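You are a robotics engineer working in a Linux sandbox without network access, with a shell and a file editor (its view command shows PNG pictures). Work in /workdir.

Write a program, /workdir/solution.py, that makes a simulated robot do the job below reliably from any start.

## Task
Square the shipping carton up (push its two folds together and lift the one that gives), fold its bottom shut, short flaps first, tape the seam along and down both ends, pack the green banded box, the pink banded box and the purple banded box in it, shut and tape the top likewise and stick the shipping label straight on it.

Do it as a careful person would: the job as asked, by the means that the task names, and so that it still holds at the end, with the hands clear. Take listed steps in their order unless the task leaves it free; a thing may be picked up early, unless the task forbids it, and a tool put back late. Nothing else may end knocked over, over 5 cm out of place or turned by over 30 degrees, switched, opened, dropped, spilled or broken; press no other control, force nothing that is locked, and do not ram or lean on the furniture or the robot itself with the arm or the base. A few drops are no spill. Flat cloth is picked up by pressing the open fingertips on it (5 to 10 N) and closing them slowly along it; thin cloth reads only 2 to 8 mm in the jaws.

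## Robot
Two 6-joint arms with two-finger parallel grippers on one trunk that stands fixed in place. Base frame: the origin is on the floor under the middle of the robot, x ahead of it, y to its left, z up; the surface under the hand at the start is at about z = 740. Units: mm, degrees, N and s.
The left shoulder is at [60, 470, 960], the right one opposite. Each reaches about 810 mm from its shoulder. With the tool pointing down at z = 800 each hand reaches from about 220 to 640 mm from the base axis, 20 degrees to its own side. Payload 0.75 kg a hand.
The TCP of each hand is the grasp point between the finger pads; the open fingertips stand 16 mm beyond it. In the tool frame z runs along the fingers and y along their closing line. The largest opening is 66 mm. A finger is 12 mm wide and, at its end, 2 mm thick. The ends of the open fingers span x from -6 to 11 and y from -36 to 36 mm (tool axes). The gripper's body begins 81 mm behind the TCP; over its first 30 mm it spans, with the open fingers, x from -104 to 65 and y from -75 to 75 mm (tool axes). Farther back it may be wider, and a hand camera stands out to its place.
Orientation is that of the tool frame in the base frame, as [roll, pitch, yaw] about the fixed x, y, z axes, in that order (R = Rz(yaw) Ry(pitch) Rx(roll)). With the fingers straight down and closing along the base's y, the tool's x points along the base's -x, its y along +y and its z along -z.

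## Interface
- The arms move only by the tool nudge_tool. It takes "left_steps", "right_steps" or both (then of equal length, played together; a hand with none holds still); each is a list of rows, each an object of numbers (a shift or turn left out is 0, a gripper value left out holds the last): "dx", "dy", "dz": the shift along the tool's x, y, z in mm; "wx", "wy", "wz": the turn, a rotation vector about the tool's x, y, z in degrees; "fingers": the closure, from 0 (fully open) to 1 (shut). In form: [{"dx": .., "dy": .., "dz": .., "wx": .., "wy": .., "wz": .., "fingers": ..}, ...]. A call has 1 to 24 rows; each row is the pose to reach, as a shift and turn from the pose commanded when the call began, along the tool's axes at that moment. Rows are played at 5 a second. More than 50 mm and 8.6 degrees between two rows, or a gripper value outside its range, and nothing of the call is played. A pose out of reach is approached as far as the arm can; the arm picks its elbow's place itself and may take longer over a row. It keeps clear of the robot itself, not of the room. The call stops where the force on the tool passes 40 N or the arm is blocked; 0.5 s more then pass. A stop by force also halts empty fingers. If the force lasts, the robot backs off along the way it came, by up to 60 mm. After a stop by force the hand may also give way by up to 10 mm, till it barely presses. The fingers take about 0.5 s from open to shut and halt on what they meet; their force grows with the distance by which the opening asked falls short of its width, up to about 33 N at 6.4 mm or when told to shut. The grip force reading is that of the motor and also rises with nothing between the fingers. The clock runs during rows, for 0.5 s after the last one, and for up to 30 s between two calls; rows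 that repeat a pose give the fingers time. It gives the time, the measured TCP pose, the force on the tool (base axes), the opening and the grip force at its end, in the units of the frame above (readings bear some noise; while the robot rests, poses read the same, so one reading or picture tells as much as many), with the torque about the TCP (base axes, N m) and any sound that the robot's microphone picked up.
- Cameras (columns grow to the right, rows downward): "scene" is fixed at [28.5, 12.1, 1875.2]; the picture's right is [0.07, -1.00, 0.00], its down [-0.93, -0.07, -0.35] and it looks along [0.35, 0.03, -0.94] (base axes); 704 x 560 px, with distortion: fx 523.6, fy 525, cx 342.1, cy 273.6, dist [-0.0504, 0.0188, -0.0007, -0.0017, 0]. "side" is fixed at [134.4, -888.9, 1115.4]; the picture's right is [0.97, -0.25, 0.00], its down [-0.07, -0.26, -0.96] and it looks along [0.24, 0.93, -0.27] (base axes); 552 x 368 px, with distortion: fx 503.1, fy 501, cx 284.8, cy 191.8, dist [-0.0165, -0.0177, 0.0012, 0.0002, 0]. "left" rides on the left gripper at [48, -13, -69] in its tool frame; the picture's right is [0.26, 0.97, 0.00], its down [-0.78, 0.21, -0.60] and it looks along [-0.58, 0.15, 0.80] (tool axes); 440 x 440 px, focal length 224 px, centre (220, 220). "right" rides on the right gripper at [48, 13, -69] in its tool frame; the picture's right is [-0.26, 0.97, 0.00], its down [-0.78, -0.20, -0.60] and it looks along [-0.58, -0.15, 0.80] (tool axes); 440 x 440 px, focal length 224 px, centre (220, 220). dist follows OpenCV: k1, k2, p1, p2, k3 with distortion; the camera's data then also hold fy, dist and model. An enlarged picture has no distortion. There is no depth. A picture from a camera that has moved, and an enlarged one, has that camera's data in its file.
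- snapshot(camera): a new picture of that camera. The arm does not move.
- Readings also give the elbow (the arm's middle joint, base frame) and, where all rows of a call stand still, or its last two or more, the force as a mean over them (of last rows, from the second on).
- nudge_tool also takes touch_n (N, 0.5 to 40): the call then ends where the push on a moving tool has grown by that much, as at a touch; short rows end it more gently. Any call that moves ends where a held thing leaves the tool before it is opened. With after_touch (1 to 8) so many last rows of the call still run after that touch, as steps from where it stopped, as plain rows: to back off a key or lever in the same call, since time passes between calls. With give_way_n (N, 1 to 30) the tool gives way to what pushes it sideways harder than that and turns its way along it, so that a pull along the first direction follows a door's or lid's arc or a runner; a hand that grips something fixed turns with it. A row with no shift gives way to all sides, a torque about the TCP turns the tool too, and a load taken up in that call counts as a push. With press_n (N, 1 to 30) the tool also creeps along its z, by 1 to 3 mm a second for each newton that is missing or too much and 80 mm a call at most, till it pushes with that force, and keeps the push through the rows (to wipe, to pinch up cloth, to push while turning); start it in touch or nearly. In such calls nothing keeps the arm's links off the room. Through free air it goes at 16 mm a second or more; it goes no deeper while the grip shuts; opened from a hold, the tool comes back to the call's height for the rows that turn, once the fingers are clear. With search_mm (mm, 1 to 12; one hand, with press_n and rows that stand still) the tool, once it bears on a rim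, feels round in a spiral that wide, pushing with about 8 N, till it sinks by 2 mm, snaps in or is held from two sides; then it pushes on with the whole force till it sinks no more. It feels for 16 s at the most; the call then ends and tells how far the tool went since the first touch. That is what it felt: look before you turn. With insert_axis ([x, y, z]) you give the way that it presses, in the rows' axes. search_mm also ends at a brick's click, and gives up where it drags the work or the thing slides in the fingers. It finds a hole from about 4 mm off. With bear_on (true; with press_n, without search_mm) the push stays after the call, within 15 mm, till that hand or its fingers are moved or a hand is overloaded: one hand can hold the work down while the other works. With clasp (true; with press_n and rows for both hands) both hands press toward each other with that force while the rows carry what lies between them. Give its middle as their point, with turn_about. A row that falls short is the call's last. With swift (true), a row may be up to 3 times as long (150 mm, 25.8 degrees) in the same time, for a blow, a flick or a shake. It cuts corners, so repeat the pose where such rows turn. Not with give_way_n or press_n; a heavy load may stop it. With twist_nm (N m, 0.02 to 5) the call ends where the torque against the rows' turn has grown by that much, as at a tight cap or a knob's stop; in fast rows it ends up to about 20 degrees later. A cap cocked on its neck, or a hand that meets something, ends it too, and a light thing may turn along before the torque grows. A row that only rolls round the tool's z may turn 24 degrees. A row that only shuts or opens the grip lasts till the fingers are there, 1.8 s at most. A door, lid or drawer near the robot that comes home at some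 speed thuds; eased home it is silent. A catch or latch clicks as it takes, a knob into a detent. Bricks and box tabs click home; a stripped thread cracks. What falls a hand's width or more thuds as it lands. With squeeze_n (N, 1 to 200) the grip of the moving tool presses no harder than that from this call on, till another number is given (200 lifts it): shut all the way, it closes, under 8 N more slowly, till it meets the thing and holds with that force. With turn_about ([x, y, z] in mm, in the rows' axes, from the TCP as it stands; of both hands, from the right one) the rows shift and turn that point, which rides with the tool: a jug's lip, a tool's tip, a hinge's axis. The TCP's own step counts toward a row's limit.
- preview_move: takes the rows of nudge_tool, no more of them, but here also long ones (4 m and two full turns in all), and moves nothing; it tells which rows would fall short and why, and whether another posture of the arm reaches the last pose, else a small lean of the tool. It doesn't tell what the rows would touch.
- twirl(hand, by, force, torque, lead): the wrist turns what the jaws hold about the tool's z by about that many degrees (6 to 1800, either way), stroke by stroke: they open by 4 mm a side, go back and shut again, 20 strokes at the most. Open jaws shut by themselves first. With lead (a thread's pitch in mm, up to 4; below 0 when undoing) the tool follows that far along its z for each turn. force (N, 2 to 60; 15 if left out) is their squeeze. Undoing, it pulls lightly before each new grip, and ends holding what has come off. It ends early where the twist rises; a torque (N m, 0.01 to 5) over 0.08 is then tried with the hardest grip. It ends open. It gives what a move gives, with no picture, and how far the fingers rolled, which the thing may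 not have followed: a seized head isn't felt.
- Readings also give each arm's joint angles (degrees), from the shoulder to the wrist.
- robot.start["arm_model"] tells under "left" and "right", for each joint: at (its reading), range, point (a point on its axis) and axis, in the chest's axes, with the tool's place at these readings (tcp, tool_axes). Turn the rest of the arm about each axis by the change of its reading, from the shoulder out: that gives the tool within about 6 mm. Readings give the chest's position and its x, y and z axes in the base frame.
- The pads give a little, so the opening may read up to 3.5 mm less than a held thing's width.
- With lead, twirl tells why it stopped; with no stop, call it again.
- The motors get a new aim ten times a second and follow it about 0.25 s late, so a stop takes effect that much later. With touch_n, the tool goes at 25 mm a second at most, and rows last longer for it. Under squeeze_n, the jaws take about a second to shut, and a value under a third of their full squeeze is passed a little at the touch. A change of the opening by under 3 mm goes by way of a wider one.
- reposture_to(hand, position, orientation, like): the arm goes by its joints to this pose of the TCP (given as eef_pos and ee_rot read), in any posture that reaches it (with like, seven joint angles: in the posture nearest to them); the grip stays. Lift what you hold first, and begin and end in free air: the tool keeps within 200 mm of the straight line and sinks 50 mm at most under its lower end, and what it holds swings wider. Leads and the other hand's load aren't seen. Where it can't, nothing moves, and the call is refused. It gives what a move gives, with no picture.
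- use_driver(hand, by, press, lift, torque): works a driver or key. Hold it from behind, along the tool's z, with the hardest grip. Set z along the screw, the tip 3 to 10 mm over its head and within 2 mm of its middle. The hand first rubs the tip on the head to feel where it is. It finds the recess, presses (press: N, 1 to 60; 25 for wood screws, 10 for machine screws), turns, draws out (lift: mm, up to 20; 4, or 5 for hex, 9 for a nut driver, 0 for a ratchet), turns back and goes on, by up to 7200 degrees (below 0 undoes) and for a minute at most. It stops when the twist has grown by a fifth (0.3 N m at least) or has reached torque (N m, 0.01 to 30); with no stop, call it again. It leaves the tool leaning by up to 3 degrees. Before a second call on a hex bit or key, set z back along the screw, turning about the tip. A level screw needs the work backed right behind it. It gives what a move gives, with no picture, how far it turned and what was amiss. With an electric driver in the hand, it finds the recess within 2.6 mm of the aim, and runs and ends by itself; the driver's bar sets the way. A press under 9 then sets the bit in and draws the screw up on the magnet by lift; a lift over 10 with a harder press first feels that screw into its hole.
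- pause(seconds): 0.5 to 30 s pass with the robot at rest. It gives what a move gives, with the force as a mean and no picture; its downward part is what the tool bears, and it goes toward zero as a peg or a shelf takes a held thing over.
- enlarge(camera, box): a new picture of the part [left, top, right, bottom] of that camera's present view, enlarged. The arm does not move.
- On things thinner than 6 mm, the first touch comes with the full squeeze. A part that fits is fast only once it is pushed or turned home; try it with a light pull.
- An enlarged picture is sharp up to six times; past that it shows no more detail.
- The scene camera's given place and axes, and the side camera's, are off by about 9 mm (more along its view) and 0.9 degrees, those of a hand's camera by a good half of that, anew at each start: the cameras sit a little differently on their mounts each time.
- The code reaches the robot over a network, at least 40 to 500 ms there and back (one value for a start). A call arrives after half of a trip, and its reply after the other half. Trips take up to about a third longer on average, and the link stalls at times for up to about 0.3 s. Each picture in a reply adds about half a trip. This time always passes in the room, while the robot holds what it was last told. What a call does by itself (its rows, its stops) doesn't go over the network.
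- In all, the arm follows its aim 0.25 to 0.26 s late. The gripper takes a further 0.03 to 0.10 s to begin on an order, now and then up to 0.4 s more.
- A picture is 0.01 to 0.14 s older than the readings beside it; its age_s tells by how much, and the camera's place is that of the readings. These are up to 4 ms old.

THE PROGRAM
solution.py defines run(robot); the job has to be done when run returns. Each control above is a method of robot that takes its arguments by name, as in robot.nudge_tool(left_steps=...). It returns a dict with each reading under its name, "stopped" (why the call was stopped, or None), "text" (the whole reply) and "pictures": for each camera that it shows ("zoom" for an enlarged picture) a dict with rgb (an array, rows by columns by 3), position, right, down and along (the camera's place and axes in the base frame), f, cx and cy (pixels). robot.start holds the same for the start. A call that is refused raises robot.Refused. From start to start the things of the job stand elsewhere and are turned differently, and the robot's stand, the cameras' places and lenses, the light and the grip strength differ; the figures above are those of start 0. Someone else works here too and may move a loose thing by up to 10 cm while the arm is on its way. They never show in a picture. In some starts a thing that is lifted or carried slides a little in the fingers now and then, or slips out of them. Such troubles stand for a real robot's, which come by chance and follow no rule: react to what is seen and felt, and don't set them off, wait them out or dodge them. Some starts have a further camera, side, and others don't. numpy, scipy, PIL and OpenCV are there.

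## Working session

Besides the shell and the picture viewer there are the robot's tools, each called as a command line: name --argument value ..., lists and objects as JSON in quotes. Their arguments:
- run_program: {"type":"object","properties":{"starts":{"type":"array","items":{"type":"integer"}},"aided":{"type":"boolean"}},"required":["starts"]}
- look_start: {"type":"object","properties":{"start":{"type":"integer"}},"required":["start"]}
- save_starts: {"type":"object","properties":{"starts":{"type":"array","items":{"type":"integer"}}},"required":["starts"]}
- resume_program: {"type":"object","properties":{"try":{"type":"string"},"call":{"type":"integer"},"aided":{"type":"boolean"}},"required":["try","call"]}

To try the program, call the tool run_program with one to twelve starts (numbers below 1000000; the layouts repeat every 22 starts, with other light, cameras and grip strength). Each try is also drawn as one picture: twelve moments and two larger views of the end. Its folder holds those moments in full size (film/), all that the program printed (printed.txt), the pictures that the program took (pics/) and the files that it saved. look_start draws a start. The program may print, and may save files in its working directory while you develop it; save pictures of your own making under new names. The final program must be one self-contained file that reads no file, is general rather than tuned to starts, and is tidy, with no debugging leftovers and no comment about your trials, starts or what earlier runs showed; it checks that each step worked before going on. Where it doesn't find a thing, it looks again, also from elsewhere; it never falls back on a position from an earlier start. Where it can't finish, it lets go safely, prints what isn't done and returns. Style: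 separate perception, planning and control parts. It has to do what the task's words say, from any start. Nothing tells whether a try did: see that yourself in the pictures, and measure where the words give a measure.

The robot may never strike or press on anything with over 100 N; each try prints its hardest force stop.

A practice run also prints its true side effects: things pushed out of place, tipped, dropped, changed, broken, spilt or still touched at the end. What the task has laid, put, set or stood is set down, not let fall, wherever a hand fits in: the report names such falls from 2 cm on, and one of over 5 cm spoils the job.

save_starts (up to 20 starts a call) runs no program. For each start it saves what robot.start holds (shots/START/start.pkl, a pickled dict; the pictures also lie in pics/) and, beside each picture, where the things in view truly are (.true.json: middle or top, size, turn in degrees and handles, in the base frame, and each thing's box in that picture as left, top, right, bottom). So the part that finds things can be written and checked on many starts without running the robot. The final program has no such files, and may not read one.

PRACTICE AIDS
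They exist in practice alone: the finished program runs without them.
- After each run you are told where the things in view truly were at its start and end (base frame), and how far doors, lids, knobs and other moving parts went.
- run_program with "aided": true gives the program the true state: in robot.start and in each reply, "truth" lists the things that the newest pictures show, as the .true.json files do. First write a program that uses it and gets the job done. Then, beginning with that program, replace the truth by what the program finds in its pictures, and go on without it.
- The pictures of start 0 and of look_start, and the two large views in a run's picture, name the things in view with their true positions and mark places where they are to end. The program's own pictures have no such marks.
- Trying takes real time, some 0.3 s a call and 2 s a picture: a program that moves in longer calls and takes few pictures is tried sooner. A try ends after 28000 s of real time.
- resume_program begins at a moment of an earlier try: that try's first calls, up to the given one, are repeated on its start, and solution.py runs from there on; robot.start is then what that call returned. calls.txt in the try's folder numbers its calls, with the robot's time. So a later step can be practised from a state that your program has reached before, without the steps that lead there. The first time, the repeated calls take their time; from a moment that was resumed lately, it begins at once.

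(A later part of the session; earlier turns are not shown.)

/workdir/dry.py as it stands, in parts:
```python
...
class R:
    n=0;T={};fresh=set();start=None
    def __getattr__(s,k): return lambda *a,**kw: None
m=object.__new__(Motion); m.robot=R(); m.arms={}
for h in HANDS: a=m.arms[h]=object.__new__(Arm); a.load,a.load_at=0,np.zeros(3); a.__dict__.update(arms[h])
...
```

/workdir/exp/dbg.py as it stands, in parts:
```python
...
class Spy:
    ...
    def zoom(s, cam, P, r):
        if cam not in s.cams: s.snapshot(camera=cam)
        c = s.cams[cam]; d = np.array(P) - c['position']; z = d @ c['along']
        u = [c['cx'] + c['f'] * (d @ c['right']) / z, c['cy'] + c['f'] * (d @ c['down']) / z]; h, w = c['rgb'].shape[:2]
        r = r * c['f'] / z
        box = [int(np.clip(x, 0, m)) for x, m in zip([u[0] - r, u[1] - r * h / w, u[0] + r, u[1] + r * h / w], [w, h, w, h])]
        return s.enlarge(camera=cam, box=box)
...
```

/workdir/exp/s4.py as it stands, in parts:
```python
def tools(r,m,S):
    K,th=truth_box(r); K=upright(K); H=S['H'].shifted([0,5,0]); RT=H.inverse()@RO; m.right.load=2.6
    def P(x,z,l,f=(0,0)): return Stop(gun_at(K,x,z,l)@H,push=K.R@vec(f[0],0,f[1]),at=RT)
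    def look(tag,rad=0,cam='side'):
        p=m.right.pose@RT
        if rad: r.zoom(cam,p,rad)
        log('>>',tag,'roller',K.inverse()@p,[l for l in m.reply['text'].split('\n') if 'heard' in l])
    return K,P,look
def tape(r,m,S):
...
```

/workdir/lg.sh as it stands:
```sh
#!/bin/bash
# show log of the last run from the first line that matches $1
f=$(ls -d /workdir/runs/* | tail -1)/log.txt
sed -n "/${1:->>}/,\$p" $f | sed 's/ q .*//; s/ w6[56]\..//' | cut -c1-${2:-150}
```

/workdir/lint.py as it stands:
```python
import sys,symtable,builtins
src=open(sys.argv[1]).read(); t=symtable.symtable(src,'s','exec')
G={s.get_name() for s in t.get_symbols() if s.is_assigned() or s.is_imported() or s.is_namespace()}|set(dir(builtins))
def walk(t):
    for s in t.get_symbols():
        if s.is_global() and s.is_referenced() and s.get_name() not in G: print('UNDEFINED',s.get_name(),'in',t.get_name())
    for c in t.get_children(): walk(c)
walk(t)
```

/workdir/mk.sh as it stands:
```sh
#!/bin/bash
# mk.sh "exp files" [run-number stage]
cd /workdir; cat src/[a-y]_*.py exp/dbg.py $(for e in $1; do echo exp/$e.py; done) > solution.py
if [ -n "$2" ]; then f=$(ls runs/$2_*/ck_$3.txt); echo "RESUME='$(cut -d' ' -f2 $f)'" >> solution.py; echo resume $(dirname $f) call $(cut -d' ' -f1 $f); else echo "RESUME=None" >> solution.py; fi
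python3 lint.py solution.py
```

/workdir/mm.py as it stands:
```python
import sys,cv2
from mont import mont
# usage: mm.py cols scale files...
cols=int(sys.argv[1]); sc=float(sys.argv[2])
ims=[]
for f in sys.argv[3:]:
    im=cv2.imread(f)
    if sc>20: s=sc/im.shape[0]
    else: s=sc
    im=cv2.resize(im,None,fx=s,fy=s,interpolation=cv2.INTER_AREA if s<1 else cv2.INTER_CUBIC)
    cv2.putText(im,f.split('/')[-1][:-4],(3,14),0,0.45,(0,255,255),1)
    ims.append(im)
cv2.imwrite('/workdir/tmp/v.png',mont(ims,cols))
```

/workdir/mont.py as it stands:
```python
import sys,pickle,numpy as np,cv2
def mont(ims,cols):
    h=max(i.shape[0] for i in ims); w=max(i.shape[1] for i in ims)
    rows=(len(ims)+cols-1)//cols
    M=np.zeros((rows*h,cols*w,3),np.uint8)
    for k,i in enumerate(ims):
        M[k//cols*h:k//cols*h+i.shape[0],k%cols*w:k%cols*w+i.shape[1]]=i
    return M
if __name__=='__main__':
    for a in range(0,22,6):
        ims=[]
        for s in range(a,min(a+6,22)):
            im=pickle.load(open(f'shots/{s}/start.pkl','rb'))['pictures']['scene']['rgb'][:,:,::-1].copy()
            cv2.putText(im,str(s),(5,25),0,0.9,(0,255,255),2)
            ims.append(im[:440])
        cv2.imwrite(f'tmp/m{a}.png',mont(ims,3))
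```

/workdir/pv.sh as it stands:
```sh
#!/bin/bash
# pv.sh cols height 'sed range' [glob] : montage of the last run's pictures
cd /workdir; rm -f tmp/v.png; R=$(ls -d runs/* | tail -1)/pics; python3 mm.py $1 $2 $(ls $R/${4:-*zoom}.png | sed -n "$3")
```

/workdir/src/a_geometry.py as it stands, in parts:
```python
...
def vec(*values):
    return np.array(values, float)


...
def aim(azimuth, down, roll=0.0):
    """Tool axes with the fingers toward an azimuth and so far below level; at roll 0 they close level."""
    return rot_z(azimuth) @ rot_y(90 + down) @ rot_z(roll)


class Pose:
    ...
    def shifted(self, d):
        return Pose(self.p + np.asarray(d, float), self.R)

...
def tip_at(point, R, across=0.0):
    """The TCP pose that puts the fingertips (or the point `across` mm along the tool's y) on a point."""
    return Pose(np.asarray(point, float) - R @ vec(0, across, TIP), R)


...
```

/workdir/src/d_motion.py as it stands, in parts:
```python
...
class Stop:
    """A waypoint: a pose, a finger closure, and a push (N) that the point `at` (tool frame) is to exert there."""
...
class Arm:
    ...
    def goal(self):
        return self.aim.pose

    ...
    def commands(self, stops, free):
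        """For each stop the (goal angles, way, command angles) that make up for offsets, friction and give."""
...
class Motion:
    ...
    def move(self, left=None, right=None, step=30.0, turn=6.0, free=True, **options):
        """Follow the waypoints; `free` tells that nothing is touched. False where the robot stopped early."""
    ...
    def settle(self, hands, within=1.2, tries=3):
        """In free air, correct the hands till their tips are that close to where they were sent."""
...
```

```bash
cd /workdir; R=$(ls -d runs/* | tail -1)/pics; python3 mm.py 3 330 $(ls $R/*zoom.png | tail -13 | sed -n '1,3p;5,6p;8p;10,12p')
```

```text
(no output)
```

View /workdir/tmp/v.png

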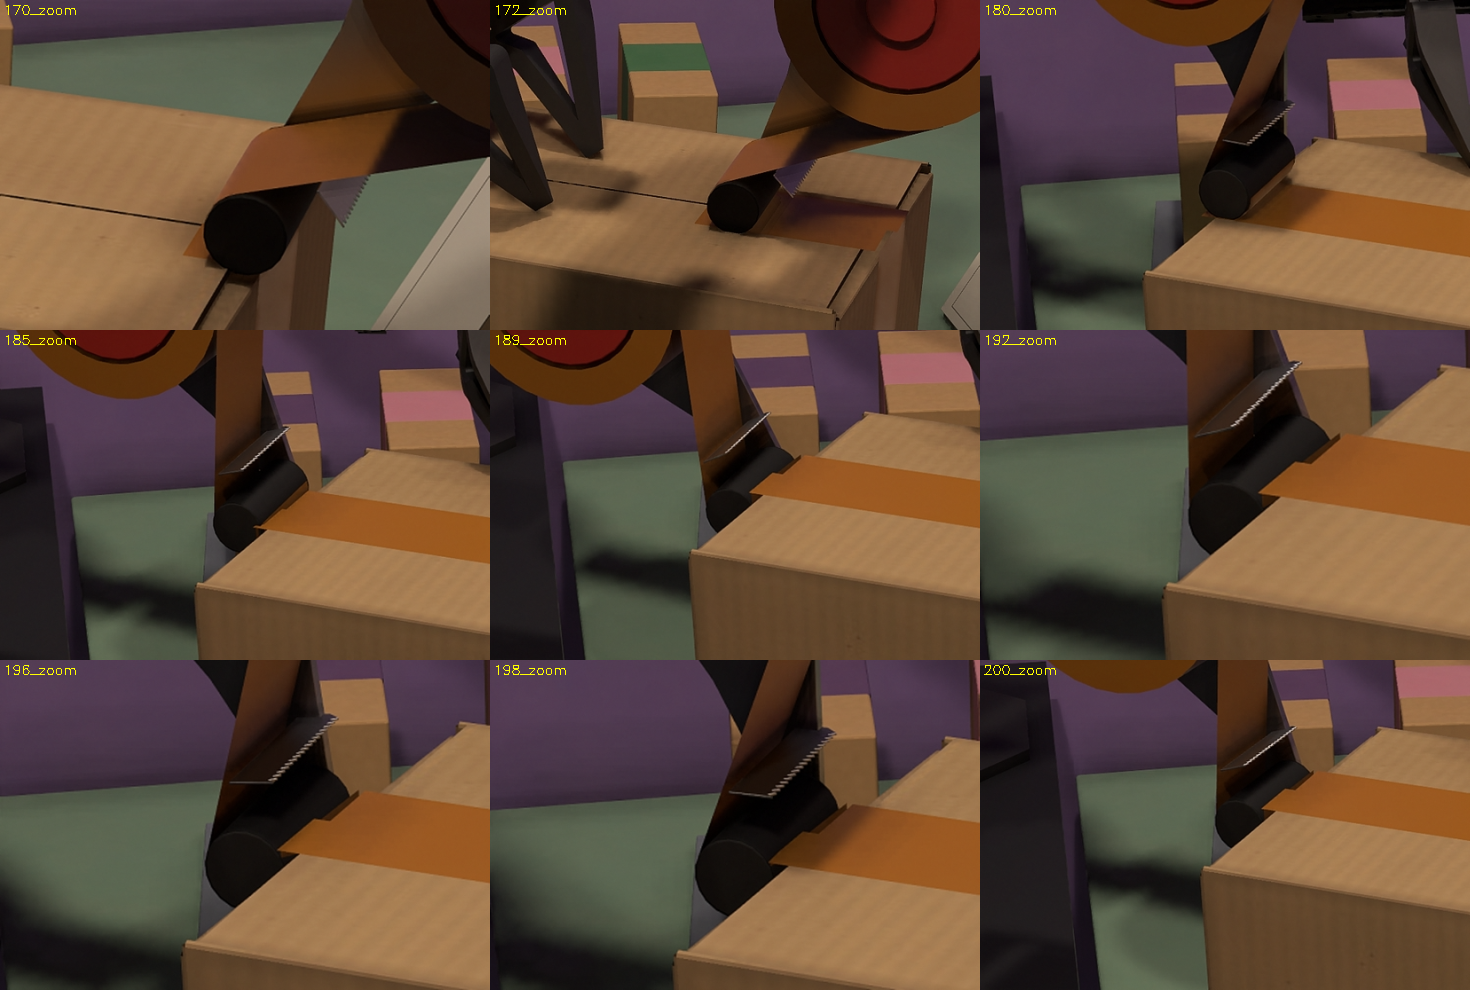

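```bash
cd /workdir; R=$(ls -d runs/* | tail -1); ls $R/film | tr '\n' ' '; sed -n '/==== tape2/,$p' $R/log.txt | grep ' tip ' | cut -c1-150; python3 mm.py 2 560 $(ls $R/film/* | tail -2)
```

```text
00_485s.png 01_485s.png 02_485s.png 03_485s.png 04_485s.png 05_511s.png 06_511s.png 07_539s.png 08_539s.png 09_539s.png 10_554s.png 11_554s.png   #146 t534 r tip 167 157 1088 err -6.0 1.8 9.4 r1.8 F 2 0 -1 w22.0 q 98 37 54 -71 69 28
  #147 t536 r tip 161 161 1075 err -5.9 1.8 7.9 r1.4 F 4 -21 -8 w22.0 q 98 39 54 -73 70 28
  #148 t537 r tip 165 159 1073 err 0.6 -0.2 10.5 r1.3 F -7 21 -3 w21.8 q 97 38 56 -74 70 28
  #150 t539 r tip 165 159 1047 err -4.8 1.3 23.6 r4.0 F -6 4 6 w21.9 q 98 38 59 -77 69 30
  #151 t541 r tip 165 159 1012 err -21.5 7.2 32.8 r9.3 F -9 10 11 w21.9 q 100 40 62 -81 68 31
  #154 t544 r tip 181 148 1029 err -26.7 6.5 37.6 r9.0 F -10 20 9 w22.2 q 98 33 67 -76 63 35
  #156 t546 r tip 193 141 1040 err -26.9 5.9 42.6 r9.2 F -10 16 10 w22.3 q 96 29 69 -73 60 37
  #158 t548 r tip 204 134 1049 err -24.5 5.9 48.3 r9.3 F -9 17 13 w22.3 q 94 25 72 -70 56 39
  #160 t550 r tip 217 126 1056 err -21.3 4.3 54.7 r9.2 F -8 16 15 w22.3 q 91 22 74 -66 52 40
  #162 t554 r tip 160 162 1043 err 5.8 0.9 25.9 r6.1 F 5 -15 2 w23.8 q 96 36 60 -71 65 34
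```

View /workdir/tmp/v.png

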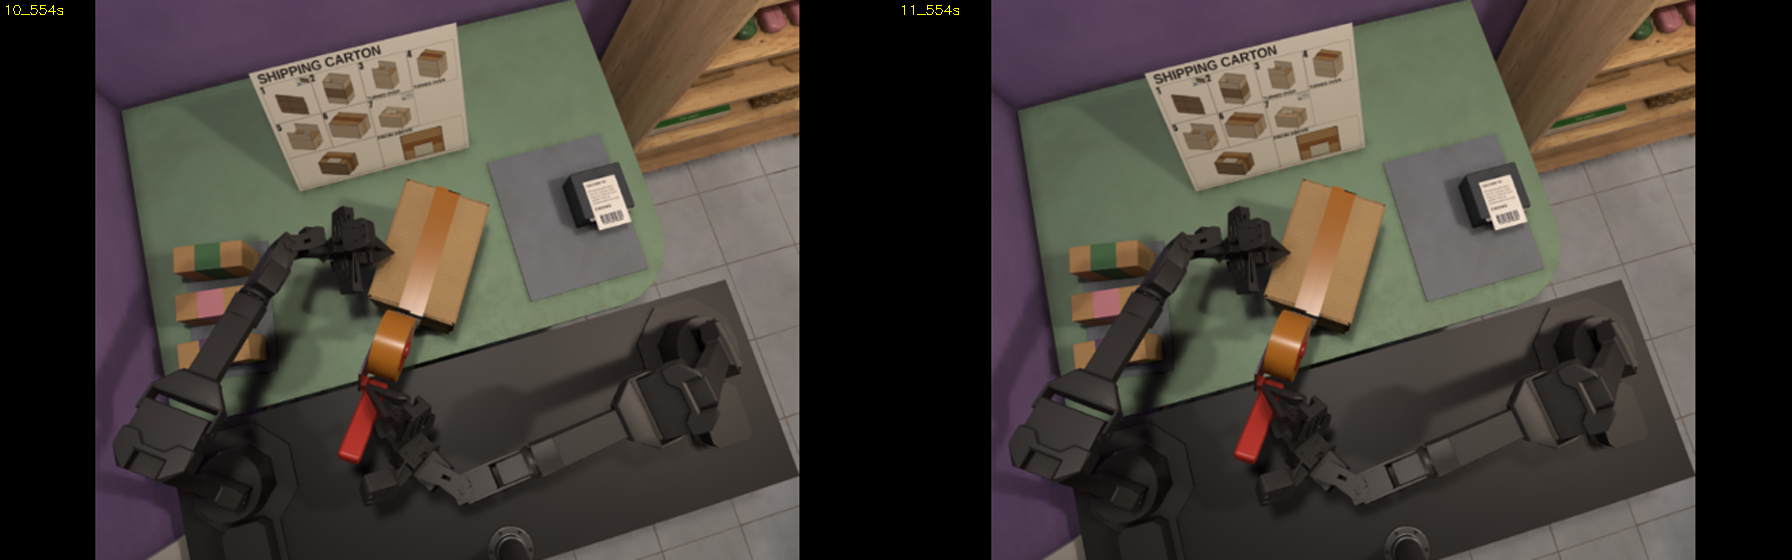

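```bash
cd /workdir; R=$(ls -d runs/* | tail -1)/pics; python3 - <<EOF
import cv2,numpy as np
ims=[cv2.imread('$R/%d_zoom.png'%k) for k in (192,198,170,200)]
print([i.shape for i in ims])
ims=[cv2.resize((255*(i/255.)**0.55).astype(np.uint8),(750,500),interpolation=cv2.INTER_CUBIC) for i in ims]
cv2.imwrite('tmp/v.png',np.vstack([np.hstack(ims[:2]),np.hstack(ims[2:])]))
EOF
```

```text
[(372, 552, 3), (372, 552, 3), (372, 552, 3), (372, 552, 3)]
```

View /workdir/tmp/v.png

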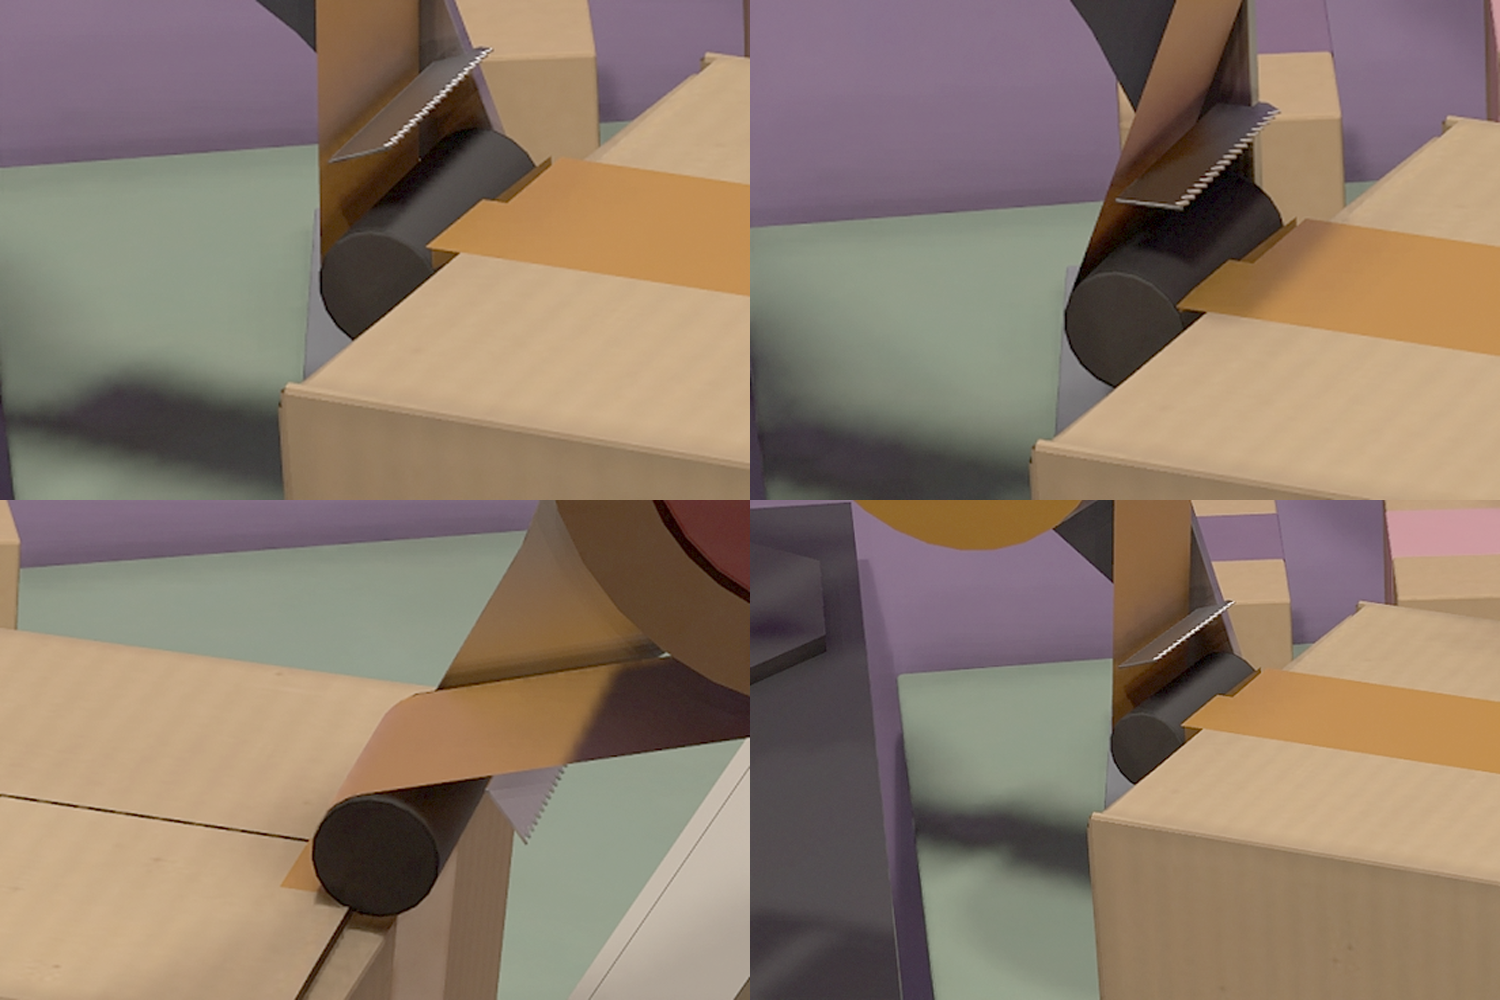

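```bash
cd /workdir; for k in 030 031; do echo "--- $k"; sed -n '/==== tape/,$p' runs/${k}_*/log.txt | grep -v 'box' | grep -v ' l tip' | sed 's/ q .*//; s/ gun .*//' | cut -c1-110; done
```

```text
--- 030
>> ==== tape
  #124 t488 r tip 596 -113 1063 err 0.2 1.5 6.9 r1.1 F 2 0 0 w21.8
  #125 t489 r tip 596 -113 1063 err -1.1 1.9 6.3 r1.0 F 2 1 0 w21.8
  #126 t490 r tip 596 -113 1063 err -1.2 2.0 7.7 r0.8 F -17 -6 -8 w21.8
  #127 t491 r tip 596 -113 1063 err -0.4 1.7 7.5 r1.0 F -7 -2 -3 w21.8
>> before roller [-157.8   -4.    18.7]
  #130 t493 r tip 576 -101 1063 err 0.7 -0.6 9.3 r1.7 F 24 4 -4 w21.9
     !! ['heard: rip']
>> touch roller [-134.8   -4.2   21.2]
  #132 t496 r tip 576 -101 1116 err -3.8 3.0 12.3 r2.1 F -13 -8 -9 w22.0
     !! ['heard: rip']
>> up roller [-127.6   -4.8   78. ]
  #134 t502 r tip 489 -46 1146 err -2.4 0.4 2.8 r0.8 F 13 9 1 w21.9
     !! ['heard: rip']
  #135 t503 r tip 482 -41 1147 err -1.9 0.0 2.3 r0.7 F 14 11 1 w21.9
>> top roller [-69.6  -0.5  81.2]
>> checkpoint tape 137
--- 031
>> ==== tape2
  #143 t514 r tip 365 34 1150 err -3.9 -0.4 1.3 r0.8 F -6 -12 -10 w21.6
     !! ['heard: snap, rip']
>> mid roller [25.5  2.2 80.4]
  #146 t520 r tip 250 107 1136 err -5.7 0.3 3.7 r1.5 F -1 -15 -8 w21.6
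  #147 t521 r tip 231 119 1134 err -7.6 0.8 0.5 r2.1 F 0 -16 -10 w21.6
     !! ['heard: snap']
>> end roller [130.9   2.4  77.1]
  #149 t527 r tip 172 156 1087 err 10.5 -2.9 12.9 r1.7 F 2 -9 -3 w21.6
  #150 t528 r tip 169 158 1081 err 11.8 -3.8 15.1 r2.1 F 2 -8 -2 w21.6
>> corner roller [121.4  -4.4  82.1]
  #152 t531 r tip 169 158 1028 err -11.7 5.1 30.1 r7.1 F -4 7 8 w21.6
     !! ['heard: rip']
>> down roller [135.2  -8.2  55.6]
  #155 t534 r tip 184 148 1045 err -14.6 3.5 34.2 r7.2 F -8 19 6 w21.6
>> 48 roller [136.1  -7.7  56.8]
  #157 t536 r tip 196 141 1055 err -12.8 3.3 37.7 r7.3 F -5 18 7 w21.6
>> 42 roller [136.1  -9.1  58.4]
  #159 t538 r tip 208 133 1064 err -10.0 2.3 41.9 r7.3 F -6 15 9 w21.7
>> 36 roller [135.6 -11.4  60.3]
  #161 t541 r tip 159 164 1050 err -10.0 1.6 12.3 r1.9 F 3 -20 -8 w22.0
>> off roller [184.   -2.1  22.9]
  #164 t543 r tip 182 150 1191 err -3.2 -0.3 10.3 r1.7 F 2 -23 -15 w22.0
     !! ['heard: snap']
>> clear roller [194.7  -3.5 139.7]
>> checkpoint tape2 168
```

```bash
cd /workdir; cat > exp/s5.py <<'EOF'
def tape2(r,m,S):
    K,P,look=tools(r,m,S)
    m.move(right=[P(120,80,45,(0,-1)),P(140,80,55),P(152,60,70),P(152,40,80)],step=6,turn=4,free=False); m.settle(['right']); look('corner',110)
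    for l in (80,58):
        m.move(right=P(150,40,l),step=6,turn=4); m.settle(['right']); look('free %d'%l)
        m.move(right=P(136.5,40,l,(-4,0)),step=4,free=False); look('press')
        for z in (20,0,20,45):
            m.move(right=P(136.5,z,l,(-4,0)),step=5,free=False); look(z)
        r.snapshot(camera='right')
        m.move(right=P(150,40,l),step=6,turn=4,free=False)
STAGES=[square,stand,shorts,creep,longs,shift,fetch,tape,tape2]
EOF
./mk.sh "s1 s2 s3 s4 s5" 034 tape; sed -i 's/    def __getattr__(s,k): return lambda \*a,\*\*kw: None/&/; s/^m=object.__new__(Motion); m.robot=R(); m.arms={}/m=object.__new__(Motion); m.robot=R(); m.arms={}; m.reply={"text":"","time":0,"stopped":None}/' dry.py; python3 dry.py "{'tape2':P2}"
```

```text
resume runs/034_start14 call 144
tape2 margin/reach/q5 {'right': array([ 14., 578.,  58.])}
```

resume_program --try "034_start14" --call 144 --aided true

```text
start 14: the program ran to its end; ended at 561 s after 28 calls; force stops 9, the hardest at 40 N; side effects: tape gun is still touched; picture: runs/035_start14/film.png
truly, at the start (base frame, mm): shipping carton middle [378.0, 113.0, 742.0], turned -90.0 degrees; green banded box middle [517.0, 448.0, 800.0], turned 81.0 degrees; shipping carton inside top [319.0, 113.0, 826.0], turned -90.0 degrees; pink banded box middle [418.0, 461.0, 800.0], turned 83.0 degrees; purple banded box middle [319.0, 473.0, 800.0], turned 85.0 degrees; shipping label middle [413.0, -417.0, 821.0], turned -90.0 degrees; shipping carton back bottom flap middle [271.0, -52.0, 751.0], turned to 0.0 degrees (shut 90.0, open 0.0); shipping carton back wall middle [378.0, -52.0, 751.0], turned to 178.0 degrees (shut 90.0, open 0.0); shipping carton right bottom flap middle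 [275.0, -90.0, 745.0], turned to -0.0 degrees (shut 90.0, open 0.0); shipping carton front bottom flap middle [271.0, 113.0, 742.0], turned to 0.0 degrees (shut 90.0, open 0.0); goods board middle [418.0, 461.0, 743.0], turned 83.0 degrees; shipping carton left bottom flap middle [275.0, 151.0, 749.0], turned to 0.0 degrees (shut 90.0, open 0.0); shipping carton right wall middle [378.0, -90.0, 745.0], turned to 2.0 degrees (shut 90.0, open 0.0); shipping carton left wall middle [378.0, 150.0, 749.0], turned to 2.0 degrees (shut 90.0, open 0.0); shipping carton back top flap middle [485.0, -52.0, 751.0], turned to 0.0 degrees (shut 90.0, open 0.0); shipping carton front top flap middle [485.0, 113.0, 742.0], turned to 0.0 degrees (shut 90.0, open 0.0)
truly, at the end (base frame, mm): shipping carton middle [355.0, -79.0, 888.0], turned -28.0 degrees; green banded box middle [517.0, 448.0, 800.0], turned 81.0 degrees; shipping carton inside top [395.0, -5.0, 947.0], turned -28.0 degrees; pink banded box middle [418.0, 461.0, 800.0], turned 83.0 degrees; purple banded box middle [319.0, 473.0, 800.0], turned 85.0 degrees; shipping label middle [413.0, -417.0, 821.0], turned -90.0 degrees; shipping carton back bottom flap middle [420.0, 30.0, 952.0], turned to 90.3 degrees (shut 90.0, open 0.0); red tape gun middle [149.0, 146.0, 949.0], turned -29.0 degrees; shipping carton left bottom flap middle [327.0, 31.0, 949.0], turned to 90.0 degrees (shut 90.0, open 0.0); shipping carton back wall middle [440.0, 67.0, 888.0], turned to 91.8 degrees (shut 90.0, open 0.0); shipping carton front bottom flap middle [375.0, -42.0, 952.0], turned to 90.2 degrees (shut 90.0, open 0.0); shipping carton left wall middle [290.0, 52.0, 888.0], turned to 88.2 degrees (shut 90.0, open 0.0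); shipping carton right bottom flap middle [468.0, -43.0, 949.0], turned to 90.1 degrees (shut 90.0, open 0.0); shipping carton right wall middle [505.0, -64.0, 888.0], turned to 88.2 degrees (shut 90.0, open 0.0); shipping carton left top flap middle [290.0, 52.0, 785.0], turned to -0.0 degrees (shut 90.0, open 0.0); shipping carton front top flap middle [356.0, -79.0, 781.0], turned to 1.4 degrees (shut 90.0, open 0.0)
truly, parts that move: shipping carton back bottom flap turns from 90 (shut) to 0 (open) degrees: 0 at the start, 0 to 90.3 on the way, 90.3 at the end; shipping carton back wall turns from 90 (shut) to 0 (open) degrees: 178 at the start, 91.7 to 178 on the way, 91.8 at the end; shipping carton right bottom flap turns from 90 (shut) to 0 (open) degrees: -0 at the start, -0 to 90.2 on the way, 90.1 at the end; shipping carton front bottom flap turns from 90 (shut) to 0 (open) degrees: 0 at the start, 0 to 90.3 on the way, 90.2 at the end; shipping carton left bottom flap turns from 90 (shut) to 0 (open) degrees: 0 at the start, 0 to 90 on the way, 90 at the end; shipping carton right wall turns from 90 (shut) to 0 (open) degrees: 2 at the start, 2 to 88.3 on the way, 88.2 at the end; shipping carton left wall turns from 90 (shut) to 0 (open) degrees: 2 at the start, 2 to 88.3 on the way, 88.2 at the end; shipping carton back top flap turns from 90 (shut) to 0 (open) degrees: 0 at the start, 0 to 0 on the way, 0 at the end
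```

```bash
cd /workdir; ./lg.sh '>>' 170 | grep '>>\|!!'; ./pv.sh 2 600 '$!{h;d};x;G' '*right'
```

```text
>> ==== tape2
#146 >> box [382.5   0.9 887.9] az 147.7 x_z -0.0 up [   0    0 -100] fit 0.6 th 88 baB=90 frB=90 leB=90 riB=90 frT=2 leT=-0
>> corner roller [156.   -1.7  41.3] []
>> free 80 roller [155.2  -2.3  48.3] []
     !! ['heard: rip', 'stopped in row 4 (right hand): the force on the tool passed its limit at 40 N (the readings are from after the stop); the commanded pose is now th
>> press roller [140.5  -0.6  28.2] ['heard: rip']
     !! ['stopped in row 2 (right hand): the force on the tool passed its limit at 40 N (the readings are from after the stop); the commanded pose is now the measured one
>> 20 roller [130.3   1.3  16.1] []
>> 0 roller [123.5  -3.3  19. ] []
>> 20 roller [123.6  -3.6  37.1] []
>> 45 roller [121.9  -2.2  63. ] []
     !! ['stopped in row 3 (right hand): the force on the tool passed its limit at 40 N (the readings are from after the stop); the commanded pose is now the measured one
>> free 58 roller [156.3  -1.8  33. ] []
     !! ['stopped in row 3 (right hand): the force on the tool passed its limit at 40 N (the readings are from after the stop); the commanded pose is now the measured one
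>> press roller [156.5   0.4  22.6] []
     !! ['stopped in row 3 (right hand): the force on the tool passed its limit at 40 N (the readings are from after the stop); the commanded pose is now the measured one
>> 20 roller [153.3   0.5   7.4] []
     !! ['stopped in row 3 (right hand): the force on the tool passed its limit at 40 N (the readings are from after the stop); the commanded pose is now the measured one
>> 0 roller [151.4   0.6  -4.4] []
     !! ['stopped in row 3 (right hand): the force on the tool passed its limit at 40 N (the readings are from after the stop); the commanded pose is now the measured one
>> 20 roller [152.    0.9 -13.1] []
     !! ['stopped in row 4 (right hand): the force on the tool passed its limit at 40 N (the readings are from after the stop); the commanded pose is now the measured one
>> 45 roller [151.6   3.  -18. ] []
     !! ['stopped in row 4 (right hand): the force on the tool passed its limit at 40 N (the readings are from after the stop); the commanded pose is now the measured one
>> checkpoint tape2 172Traceback (most recent call last):
  File "/workdir/mm.py", line 13, in <module>
    cv2.imwrite('/workdir/tmp/v.png',mont(ims,cols))
                                     ~~~~^^^^^^^^^^
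  File "/workdir/mont.py", line 3, in mont
    h=max(i.shape[0] for i in ims); w=max(i.shape[1] for i in ims)
ValueError: max() iterable argument is empty
```

View /workdir/tmp/v.png

```text
The path /workdir/tmp/v.png does not exist. Please provide a valid path.
```

```bash
cd /workdir; R=$(ls -d runs/* | tail -1); echo $R; grep ' tip ' $R/log.txt | cut -c1-130; grep -m1 'stopped in' $R/log.txt | cut -c1-400; ls $R/pics | tail -8 | tr '\n' ' '
```

```text
runs/035_start14
  #147 t534 r tip 141 175 1060 err -6.1 1.7 8.2 r2.0 F 4 -22 -7 w21.6 q 101 46 47 -77 74 23
  #148 t537 r tip 120 188 998 err -4.6 2.6 9.7 r2.0 F 5 -19 -2 w21.6 q 103 57 42 -86 78 21
  #149 t538 r tip 120 188 998 err -4.3 1.8 4.3 r1.3 F 5 -24 -2 w21.6 q 103 57 43 -86 79 21
  #150 t539 r tip 120 188 998 err -3.6 1.5 2.7 r1.0 F -2 11 -3 w21.6 q 103 57 43 -86 79 21
  #151 t540 r tip 120 188 998 err -3.5 1.4 2.5 r1.0 F -2 11 -3 w21.6 q 103 57 43 -86 79 21
  #154 t541 r tip 122 187 998 err -4.9 0.9 2.1 r0.7 F -7 30 -8 w21.6 q 103 57 44 -86 79 21
  #155 t542 r tip 122 187 998 err -3.9 0.4 3.6 r0.8 F -4 12 -10 w21.6 q 103 57 44 -86 79 21
  #156 t543 r tip 122 187 998 err -4.4 2.5 11.5 r1.4 F 5 -23 -3 w21.6 q 103 57 42 -86 79 20
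  #157 t544 r tip 122 187 998 err -4.3 2.3 9.7 r1.2 F 0 3 -1 w21.6 q 103 57 43 -86 79 20
  #158 t546 r tip 133 180 998 err -3.3 4.7 -15.5 r1.7 F 5 -22 -2 w21.6 q 102 57 47 -86 78 22
  #159 t547 r tip 133 180 978 err 3.9 -0.7 -11.2 r2.8 F 3 -18 -2 w21.6 q 101 56 51 -87 78 24
  #160 t548 r tip 133 180 958 err 11.4 -0.8 10.7 r2.8 F -2 8 -3 w21.6 q 101 56 51 -89 78 25
  #161 t550 r tip 133 180 978 err 12.0 -0.2 9.4 r2.6 F -2 12 -11 w21.6 q 100 55 50 -88 78 23
  #162 t551 r tip 133 180 1003 err 12.6 -2.3 10.2 r2.7 F -2 16 -10 w21.6 q 100 53 50 -88 78 20
  #164 t552 r tip 122 187 998 err -10.9 2.6 13.2 r2.0 F 6 -23 -4 w21.6 q 103 56 43 -87 79 19
  #165 t554 r tip 154 166 1057 err -38.1 22.4 -62.9 r21.1 F 3 -12 -3 w21.6 q 103 56 45 -85 77 21
  #166 t555 r tip 166 159 1057 err -49.9 28.0 -72.0 r20.6 F 4 -20 -3 w21.6 q 103 56 47 -84 77 22
  #167 t556 r tip 166 159 1037 err -46.8 26.4 -66.6 r20.5 F 6 -18 -3 w21.6 q 102 56 49 -84 76 24
  #168 t557 r tip 166 159 1017 err -44.9 25.4 -57.8 r20.4 F 4 -15 -4 w21.6 q 102 56 51 -83 75 25
  #169 t558 r tip 166 159 1037 err -45.1 24.4 -84.4 r19.7 F 2 -6 -3 w21.6 q 102 55 52 -83 74 27
  #170 t560 r tip 164 160 1057 err -43.3 22.3 -109.6 r19.0 F 5 -18 -2 w21.6 q 102 55 53 -82 74 26
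  #172 t561 r tip 154 166 1057 err -34.6 15.2 -112.4 r19.0 F 0 -3 -2 w21.6 q 102 55 54 -82 73 27
     !! ['heard: rip', 'stopped in row 4 (right hand): the force on the tool passed its limit at 40 N (the readings are from after the stop); the commanded pose is now the measured one']
189_side.json 189_side.png 190_zoom.json 190_zoom.png 200_right.json 200_right.png 209_right.json 209_right.png 
```

```bash
cd /workdir; R=$(ls -d runs/* | tail -1)/pics; python3 - <<EOF
import cv2,numpy as np
ims=[cv2.imread('$R/%s.png'%k) for k in ('200_right','209_right')]
ims=[cv2.resize((255*(i/255.)**0.7).astype(np.uint8),(750,750),interpolation=cv2.INTER_CUBIC) for i in ims]
cv2.imwrite('tmp/v.png',np.hstack(ims))
EOF
```

```text
(no output)
```

View /workdir/tmp/v.png

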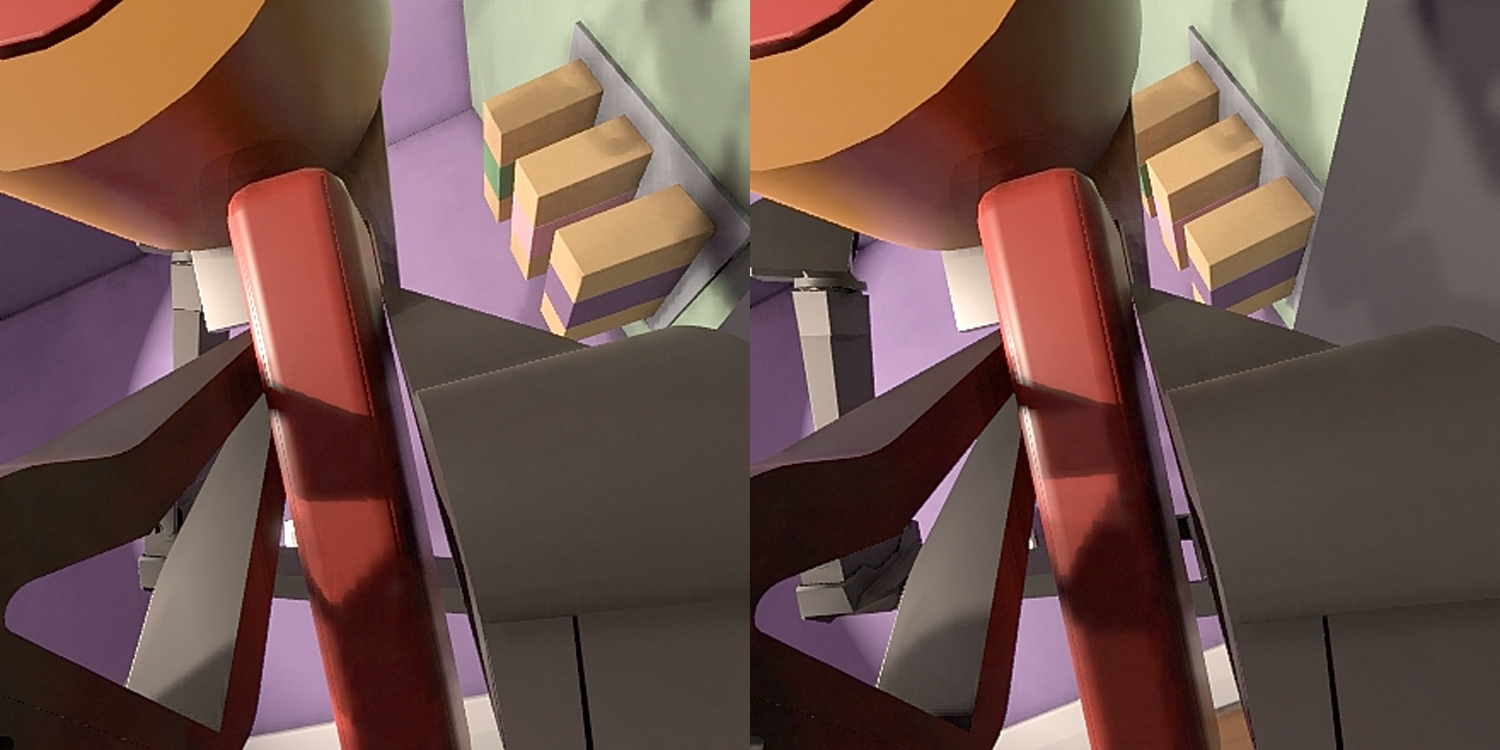

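```bash
cd /workdir
cat > exp/s5.py <<'EOF'
def tape2(r,m,S):
    K,P,look=tools(r,m,S); l=56
    m.move(right=[P(120,80,45,(0,-1)),P(140,80,52),P(150,55,l),P(148,12,l)],step=6,turn=4,free=False); look('free',110)
    m.move(right=P(136.5,8,l,(-4,0)),step=4,free=False); look('press')
    for z in (25,45,25,5,-15):
        m.move(right=P(136.5,z,l,(-4,0)),step=5,free=False); look(z)
    m.move(right=P(150,0,l),step=6,turn=4,free=False); look('off')
    for l in (48,40,32,24):
        m.move(right=P(140+max(0,49-l)*.5,0,l),step=6,turn=3,free=False); look(l,110*(l in(40,24)))
    m.move(right=P(175,20,20),step=6,turn=4,free=False); look('away')
    m.move(right=P(175,160,10),step=10,turn=4,free=False); look('up')
    m.move(right=P(-100,200,0,),step=30,turn=6)
    m.move(left=[Stop(m.left.goal),m.left.goal.shifted(Z*60),K@tip_at([240,-60,60],aim(150,50))]); r.snapshot(camera='left')
STAGES=[square,stand,shorts,creep,longs,shift,fetch,tape,tape2]
EOF
./mk.sh "s1 s2 s3 s4 s5" 034 tape; python3 dry.py "{'tape2':P2}"
```

```text
resume runs/034_start14 call 144Traceback (most recent call last):
  File "/workdir/dry.py", line 23, in <module>
    G['truth_box']=lambda *a,**k:(DRY[f.__name__],90); worst.clear(); f(m.robot,m,S)
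                                                                      ~^^^^^^^^^^^^^
  File "<string>", line 644, in tape2
  File "<string>", line 282, in move
  File "<string>", line 225, in commands
x.Trouble: the right arm cannot reach [ 505.  -71. 1276.]
```

```bash
cd /workdir; sed -i 's/m.move(right=P(-100,200,0,),step=30,turn=6)/m.move(right=P(-60,120,0),step=30,turn=6)/; s/P(175,160,10)/P(175,120,10)/' exp/s5.py; ./mk.sh "s1 s2 s3 s4 s5" 034 tape; python3 dry.py "{'tape2':P2}" 2>&1 | tail -1
```

```text
resume runs/034_start14 call 144
tape2 margin/reach/q5 {'right': array([ 30., 562.,  43.]), 'left': array([ 34., 468.,  21.])}
```

resume_program --try "034_start14" --call 144 --aided true

```text
start 14: the program ran to its end; ended at 563 s after 24 calls; force stops 0; side effects: tape gun is still touched; picture: runs/036_start14/film.png
truly, at the start (base frame, mm): shipping carton middle [378.0, 113.0, 742.0], turned -90.0 degrees; green banded box middle [517.0, 448.0, 800.0], turned 81.0 degrees; shipping carton inside top [319.0, 113.0, 826.0], turned -90.0 degrees; pink banded box middle [418.0, 461.0, 800.0], turned 83.0 degrees; purple banded box middle [319.0, 473.0, 800.0], turned 85.0 degrees; shipping label middle [413.0, -417.0, 821.0], turned -90.0 degrees; shipping carton back bottom flap middle [271.0, -52.0, 751.0], turned to 0.0 degrees (shut 90.0, open 0.0); shipping carton back wall middle [378.0, -52.0, 751.0], turned to 178.0 degrees (shut 90.0, open 0.0); shipping carton right bottom flap middle [275.0, -90.0, 745.0], turned to -0.0 degrees (shut 90.0, open 0.0); shipping carton front bottom flap middle [271.0, 113.0, 742.0], turned to 0.0 degrees (shut 90.0, open 0.0); goods board middle [418.0, 461.0, 743.0],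 turned 83.0 degrees; shipping carton left bottom flap middle [275.0, 151.0, 749.0], turned to 0.0 degrees (shut 90.0, open 0.0); shipping carton right wall middle [378.0, -90.0, 745.0], turned to 2.0 degrees (shut 90.0, open 0.0); shipping carton left wall middle [378.0, 150.0, 749.0], turned to 2.0 degrees (shut 90.0, open 0.0); shipping carton back top flap middle [485.0, -52.0, 751.0], turned to 0.0 degrees (shut 90.0, open 0.0); shipping carton front top flap middle [485.0, 113.0, 742.0], turned to 0.0 degrees (shut 90.0, open 0.0)
truly, at the end (base frame, mm): shipping carton middle [335.0, -69.0, 888.0], turned -32.0 degrees; green banded box middle [517.0, 448.0, 800.0], turned 81.0 degrees; shipping carton inside top [380.0, 2.0, 947.0], turned -32.0 degrees; pink banded box middle [418.0, 461.0, 800.0], turned 83.0 degrees; purple banded box middle [319.0, 473.0, 800.0], turned 85.0 degrees; shipping label middle [413.0, -417.0, 821.0], turned -90.0 degrees; red tape gun middle [477.0, -61.0, 1150.0], turned 87.0 degrees; shipping carton left wall middle [280.0, 66.0, 888.0], turned to 88.2 degrees (shut 90.0, open 0.0); shipping carton left bottom flap middle [314.0, 42.0, 949.0], turned to 90.0 degrees (shut 90.0, open 0.0); shipping carton left top flap middle [280.0, 66.0, 785.0], turned to -0.0 degrees (shut 90.0, open 0.0); shipping carton back bottom flap middle [407.0, 35.0, 952.0], turned to 90.3 degrees (shut 90.0, open 0.0); shipping carton right bottom flap middle [451.0, -41.0, 949.0], turned to 90.1 degrees (shut 90.0, open 0.0); shipping carton back wall middle [430.0, 71.0, 888.0], turned to 91.8 degrees (shut 90.0, open 0.0); shipping carton front bottom flap middle [358.0, -34.0, 952.0], turned to 90.2 degrees (shut 90.0, open 0.0); shipping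 carton back top flap middle [430.0, 70.0, 781.0], turned to 0.3 degrees (shut 90.0, open 0.0); shipping carton right wall middle [485.0, -65.0, 888.0], turned to 88.2 degrees (shut 90.0, open 0.0)
truly, parts that move: shipping carton back bottom flap turns from 90 (shut) to 0 (open) degrees: 0 at the start, 0 to 90.3 on the way, 90.3 at the end; shipping carton back wall turns from 90 (shut) to 0 (open) degrees: 178 at the start, 91.8 to 178 on the way, 91.8 at the end; shipping carton right bottom flap turns from 90 (shut) to 0 (open) degrees: -0 at the start, -0 to 90.1 on the way, 90.1 at the end; shipping carton front bottom flap turns from 90 (shut) to 0 (open) degrees: 0 at the start, 0 to 90.3 on the way, 90.2 at the end; shipping carton left bottom flap turns from 90 (shut) to 0 (open) degrees: 0 at the start, 0 to 90 on the way, 90 at the end; shipping carton right wall turns from 90 (shut) to 0 (open) degrees: 2 at the start, 2 to 88.2 on the way, 88.2 at the end; shipping carton left wall turns from 90 (shut) to 0 (open) degrees: 2 at the start, 2 to 88.2 on the way, 88.2 at the end; shipping carton back top flap turns from 90 (shut) to 0 (open) degrees: 0 at the start, 0 to 0.3 on the way, 0.3 at the end
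```

```bash
cd /workdir; ./lg.sh '>>' 110 | grep '>>\|stopped'; R=$(ls -d runs/* | tail -1)/pics; python3 mm.py 2 450 $(ls $R/*zoom.png | tail -3) $(ls $R/*left.png | tail -1)
```

```text
>> ==== tape2
#146 >> box [382.5   0.8 887.9] az 147.6 x_z -0.0 up [   0    0 -100] fit 0.6 th 88 baB=90 frB=90 leB=90 riB=9
>> free roller [156.   -3.4  18.8] []
>> press roller [138.1  -3.3  17.8] []
>> 25 roller [134.5  -1.5  25.5] ['heard: snap, rip']
>> 45 roller [134.1  -2.5  45.9] []
>> 25 roller [134.1  -3.6  38.7] ['heard: rip']
>> 5 roller [134.   -3.6  18.7] []
>> -15 roller [133.7  -4.   -0.9] []
>> off roller [160.5  -1.7   5.2] []
>> 48 roller [148.2  -5.1   3.6] []
>> 40 roller [152.6  -3.4   5. ] []
>> 32 roller [155.3  -3.2   6.2] []
>> 24 roller [159.   -3.9   9. ] []
>> away roller [181.2  -2.3  25.6] []
>> up roller [180.8  -1.2 128.4] ['heard: snap']
>> checkpoint tape2 168
```

View /workdir/tmp/v.png

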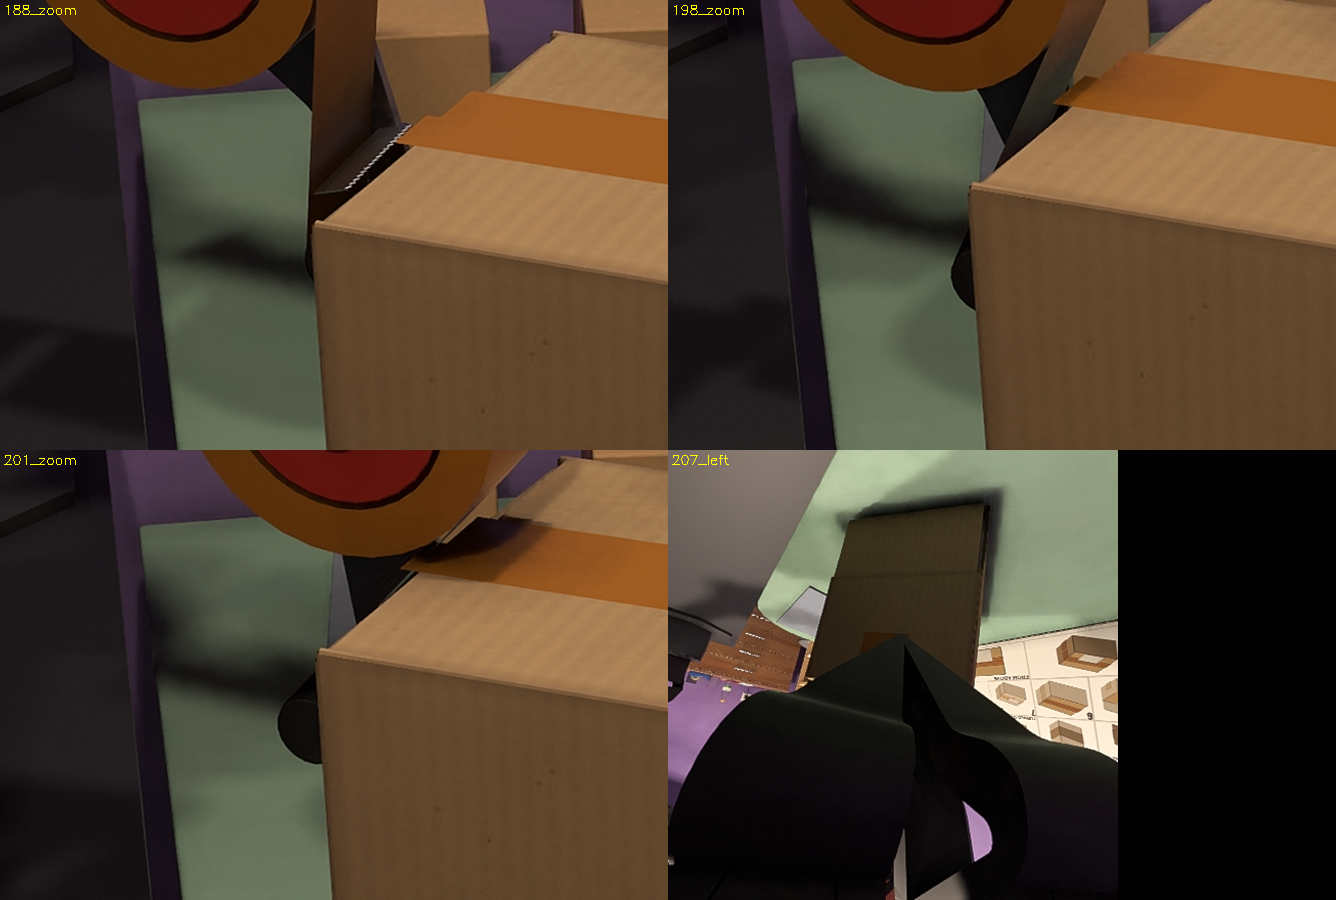

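```bash
cd /workdir
cat > exp/s5.py <<'EOF'
def tape2(r,m,S):
    K,P,look=tools(r,m,S); l=56
    m.move(right=[P(120,80,45,(0,-1)),P(138,78,52),P(143,60,l),P(141,44,l)],step=5,turn=4,free=False); look('free')
    m.move(right=P(136.5,42,l,(-5,0)),step=4,free=False); look('press')
    for z in (28,14,0,-12):
        m.move(right=P(136.5,z,l,(-5,0)),step=5,free=False); look(z)
    for l in (50,45,40):
        m.move(right=P(136.5+max(0,49-l)*.5,-12,l,(-5,0)),step=6,turn=2,free=False); look(l)
    m.move(right=P(160,0,45),step=6,turn=4,free=False); look('off')
    for z in (30,60,90,120):
        m.move(right=P(170,z,30),step=10,turn=4,free=False); look(z)
    m.move(right=P(-60,120,0),step=30,turn=6)
    m.move(left=[Stop(m.left.goal),Stop(m.left.goal.shifted(Z*60),0),K@tip_at([200,-40,100],aim(160,35))]); r.snapshot(camera='left'); r.zoom('left',K@vec(123,0,30),90); r.zoom('side',K@vec(-123,0,40),90)
STAGES=[square,stand,shorts,creep,longs,shift,fetch,tape,tape2]
EOF
./mk.sh "s1 s2 s3 s4 s5" 034 tape; python3 dry.py "{'tape2':P2}" 2>&1 | tail -1
```

```text
resume runs/034_start14 call 144
tape2 margin/reach/q5 {'right': array([ 31., 578.,  42.]), 'left': array([ 36., 468.,   8.])}
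```

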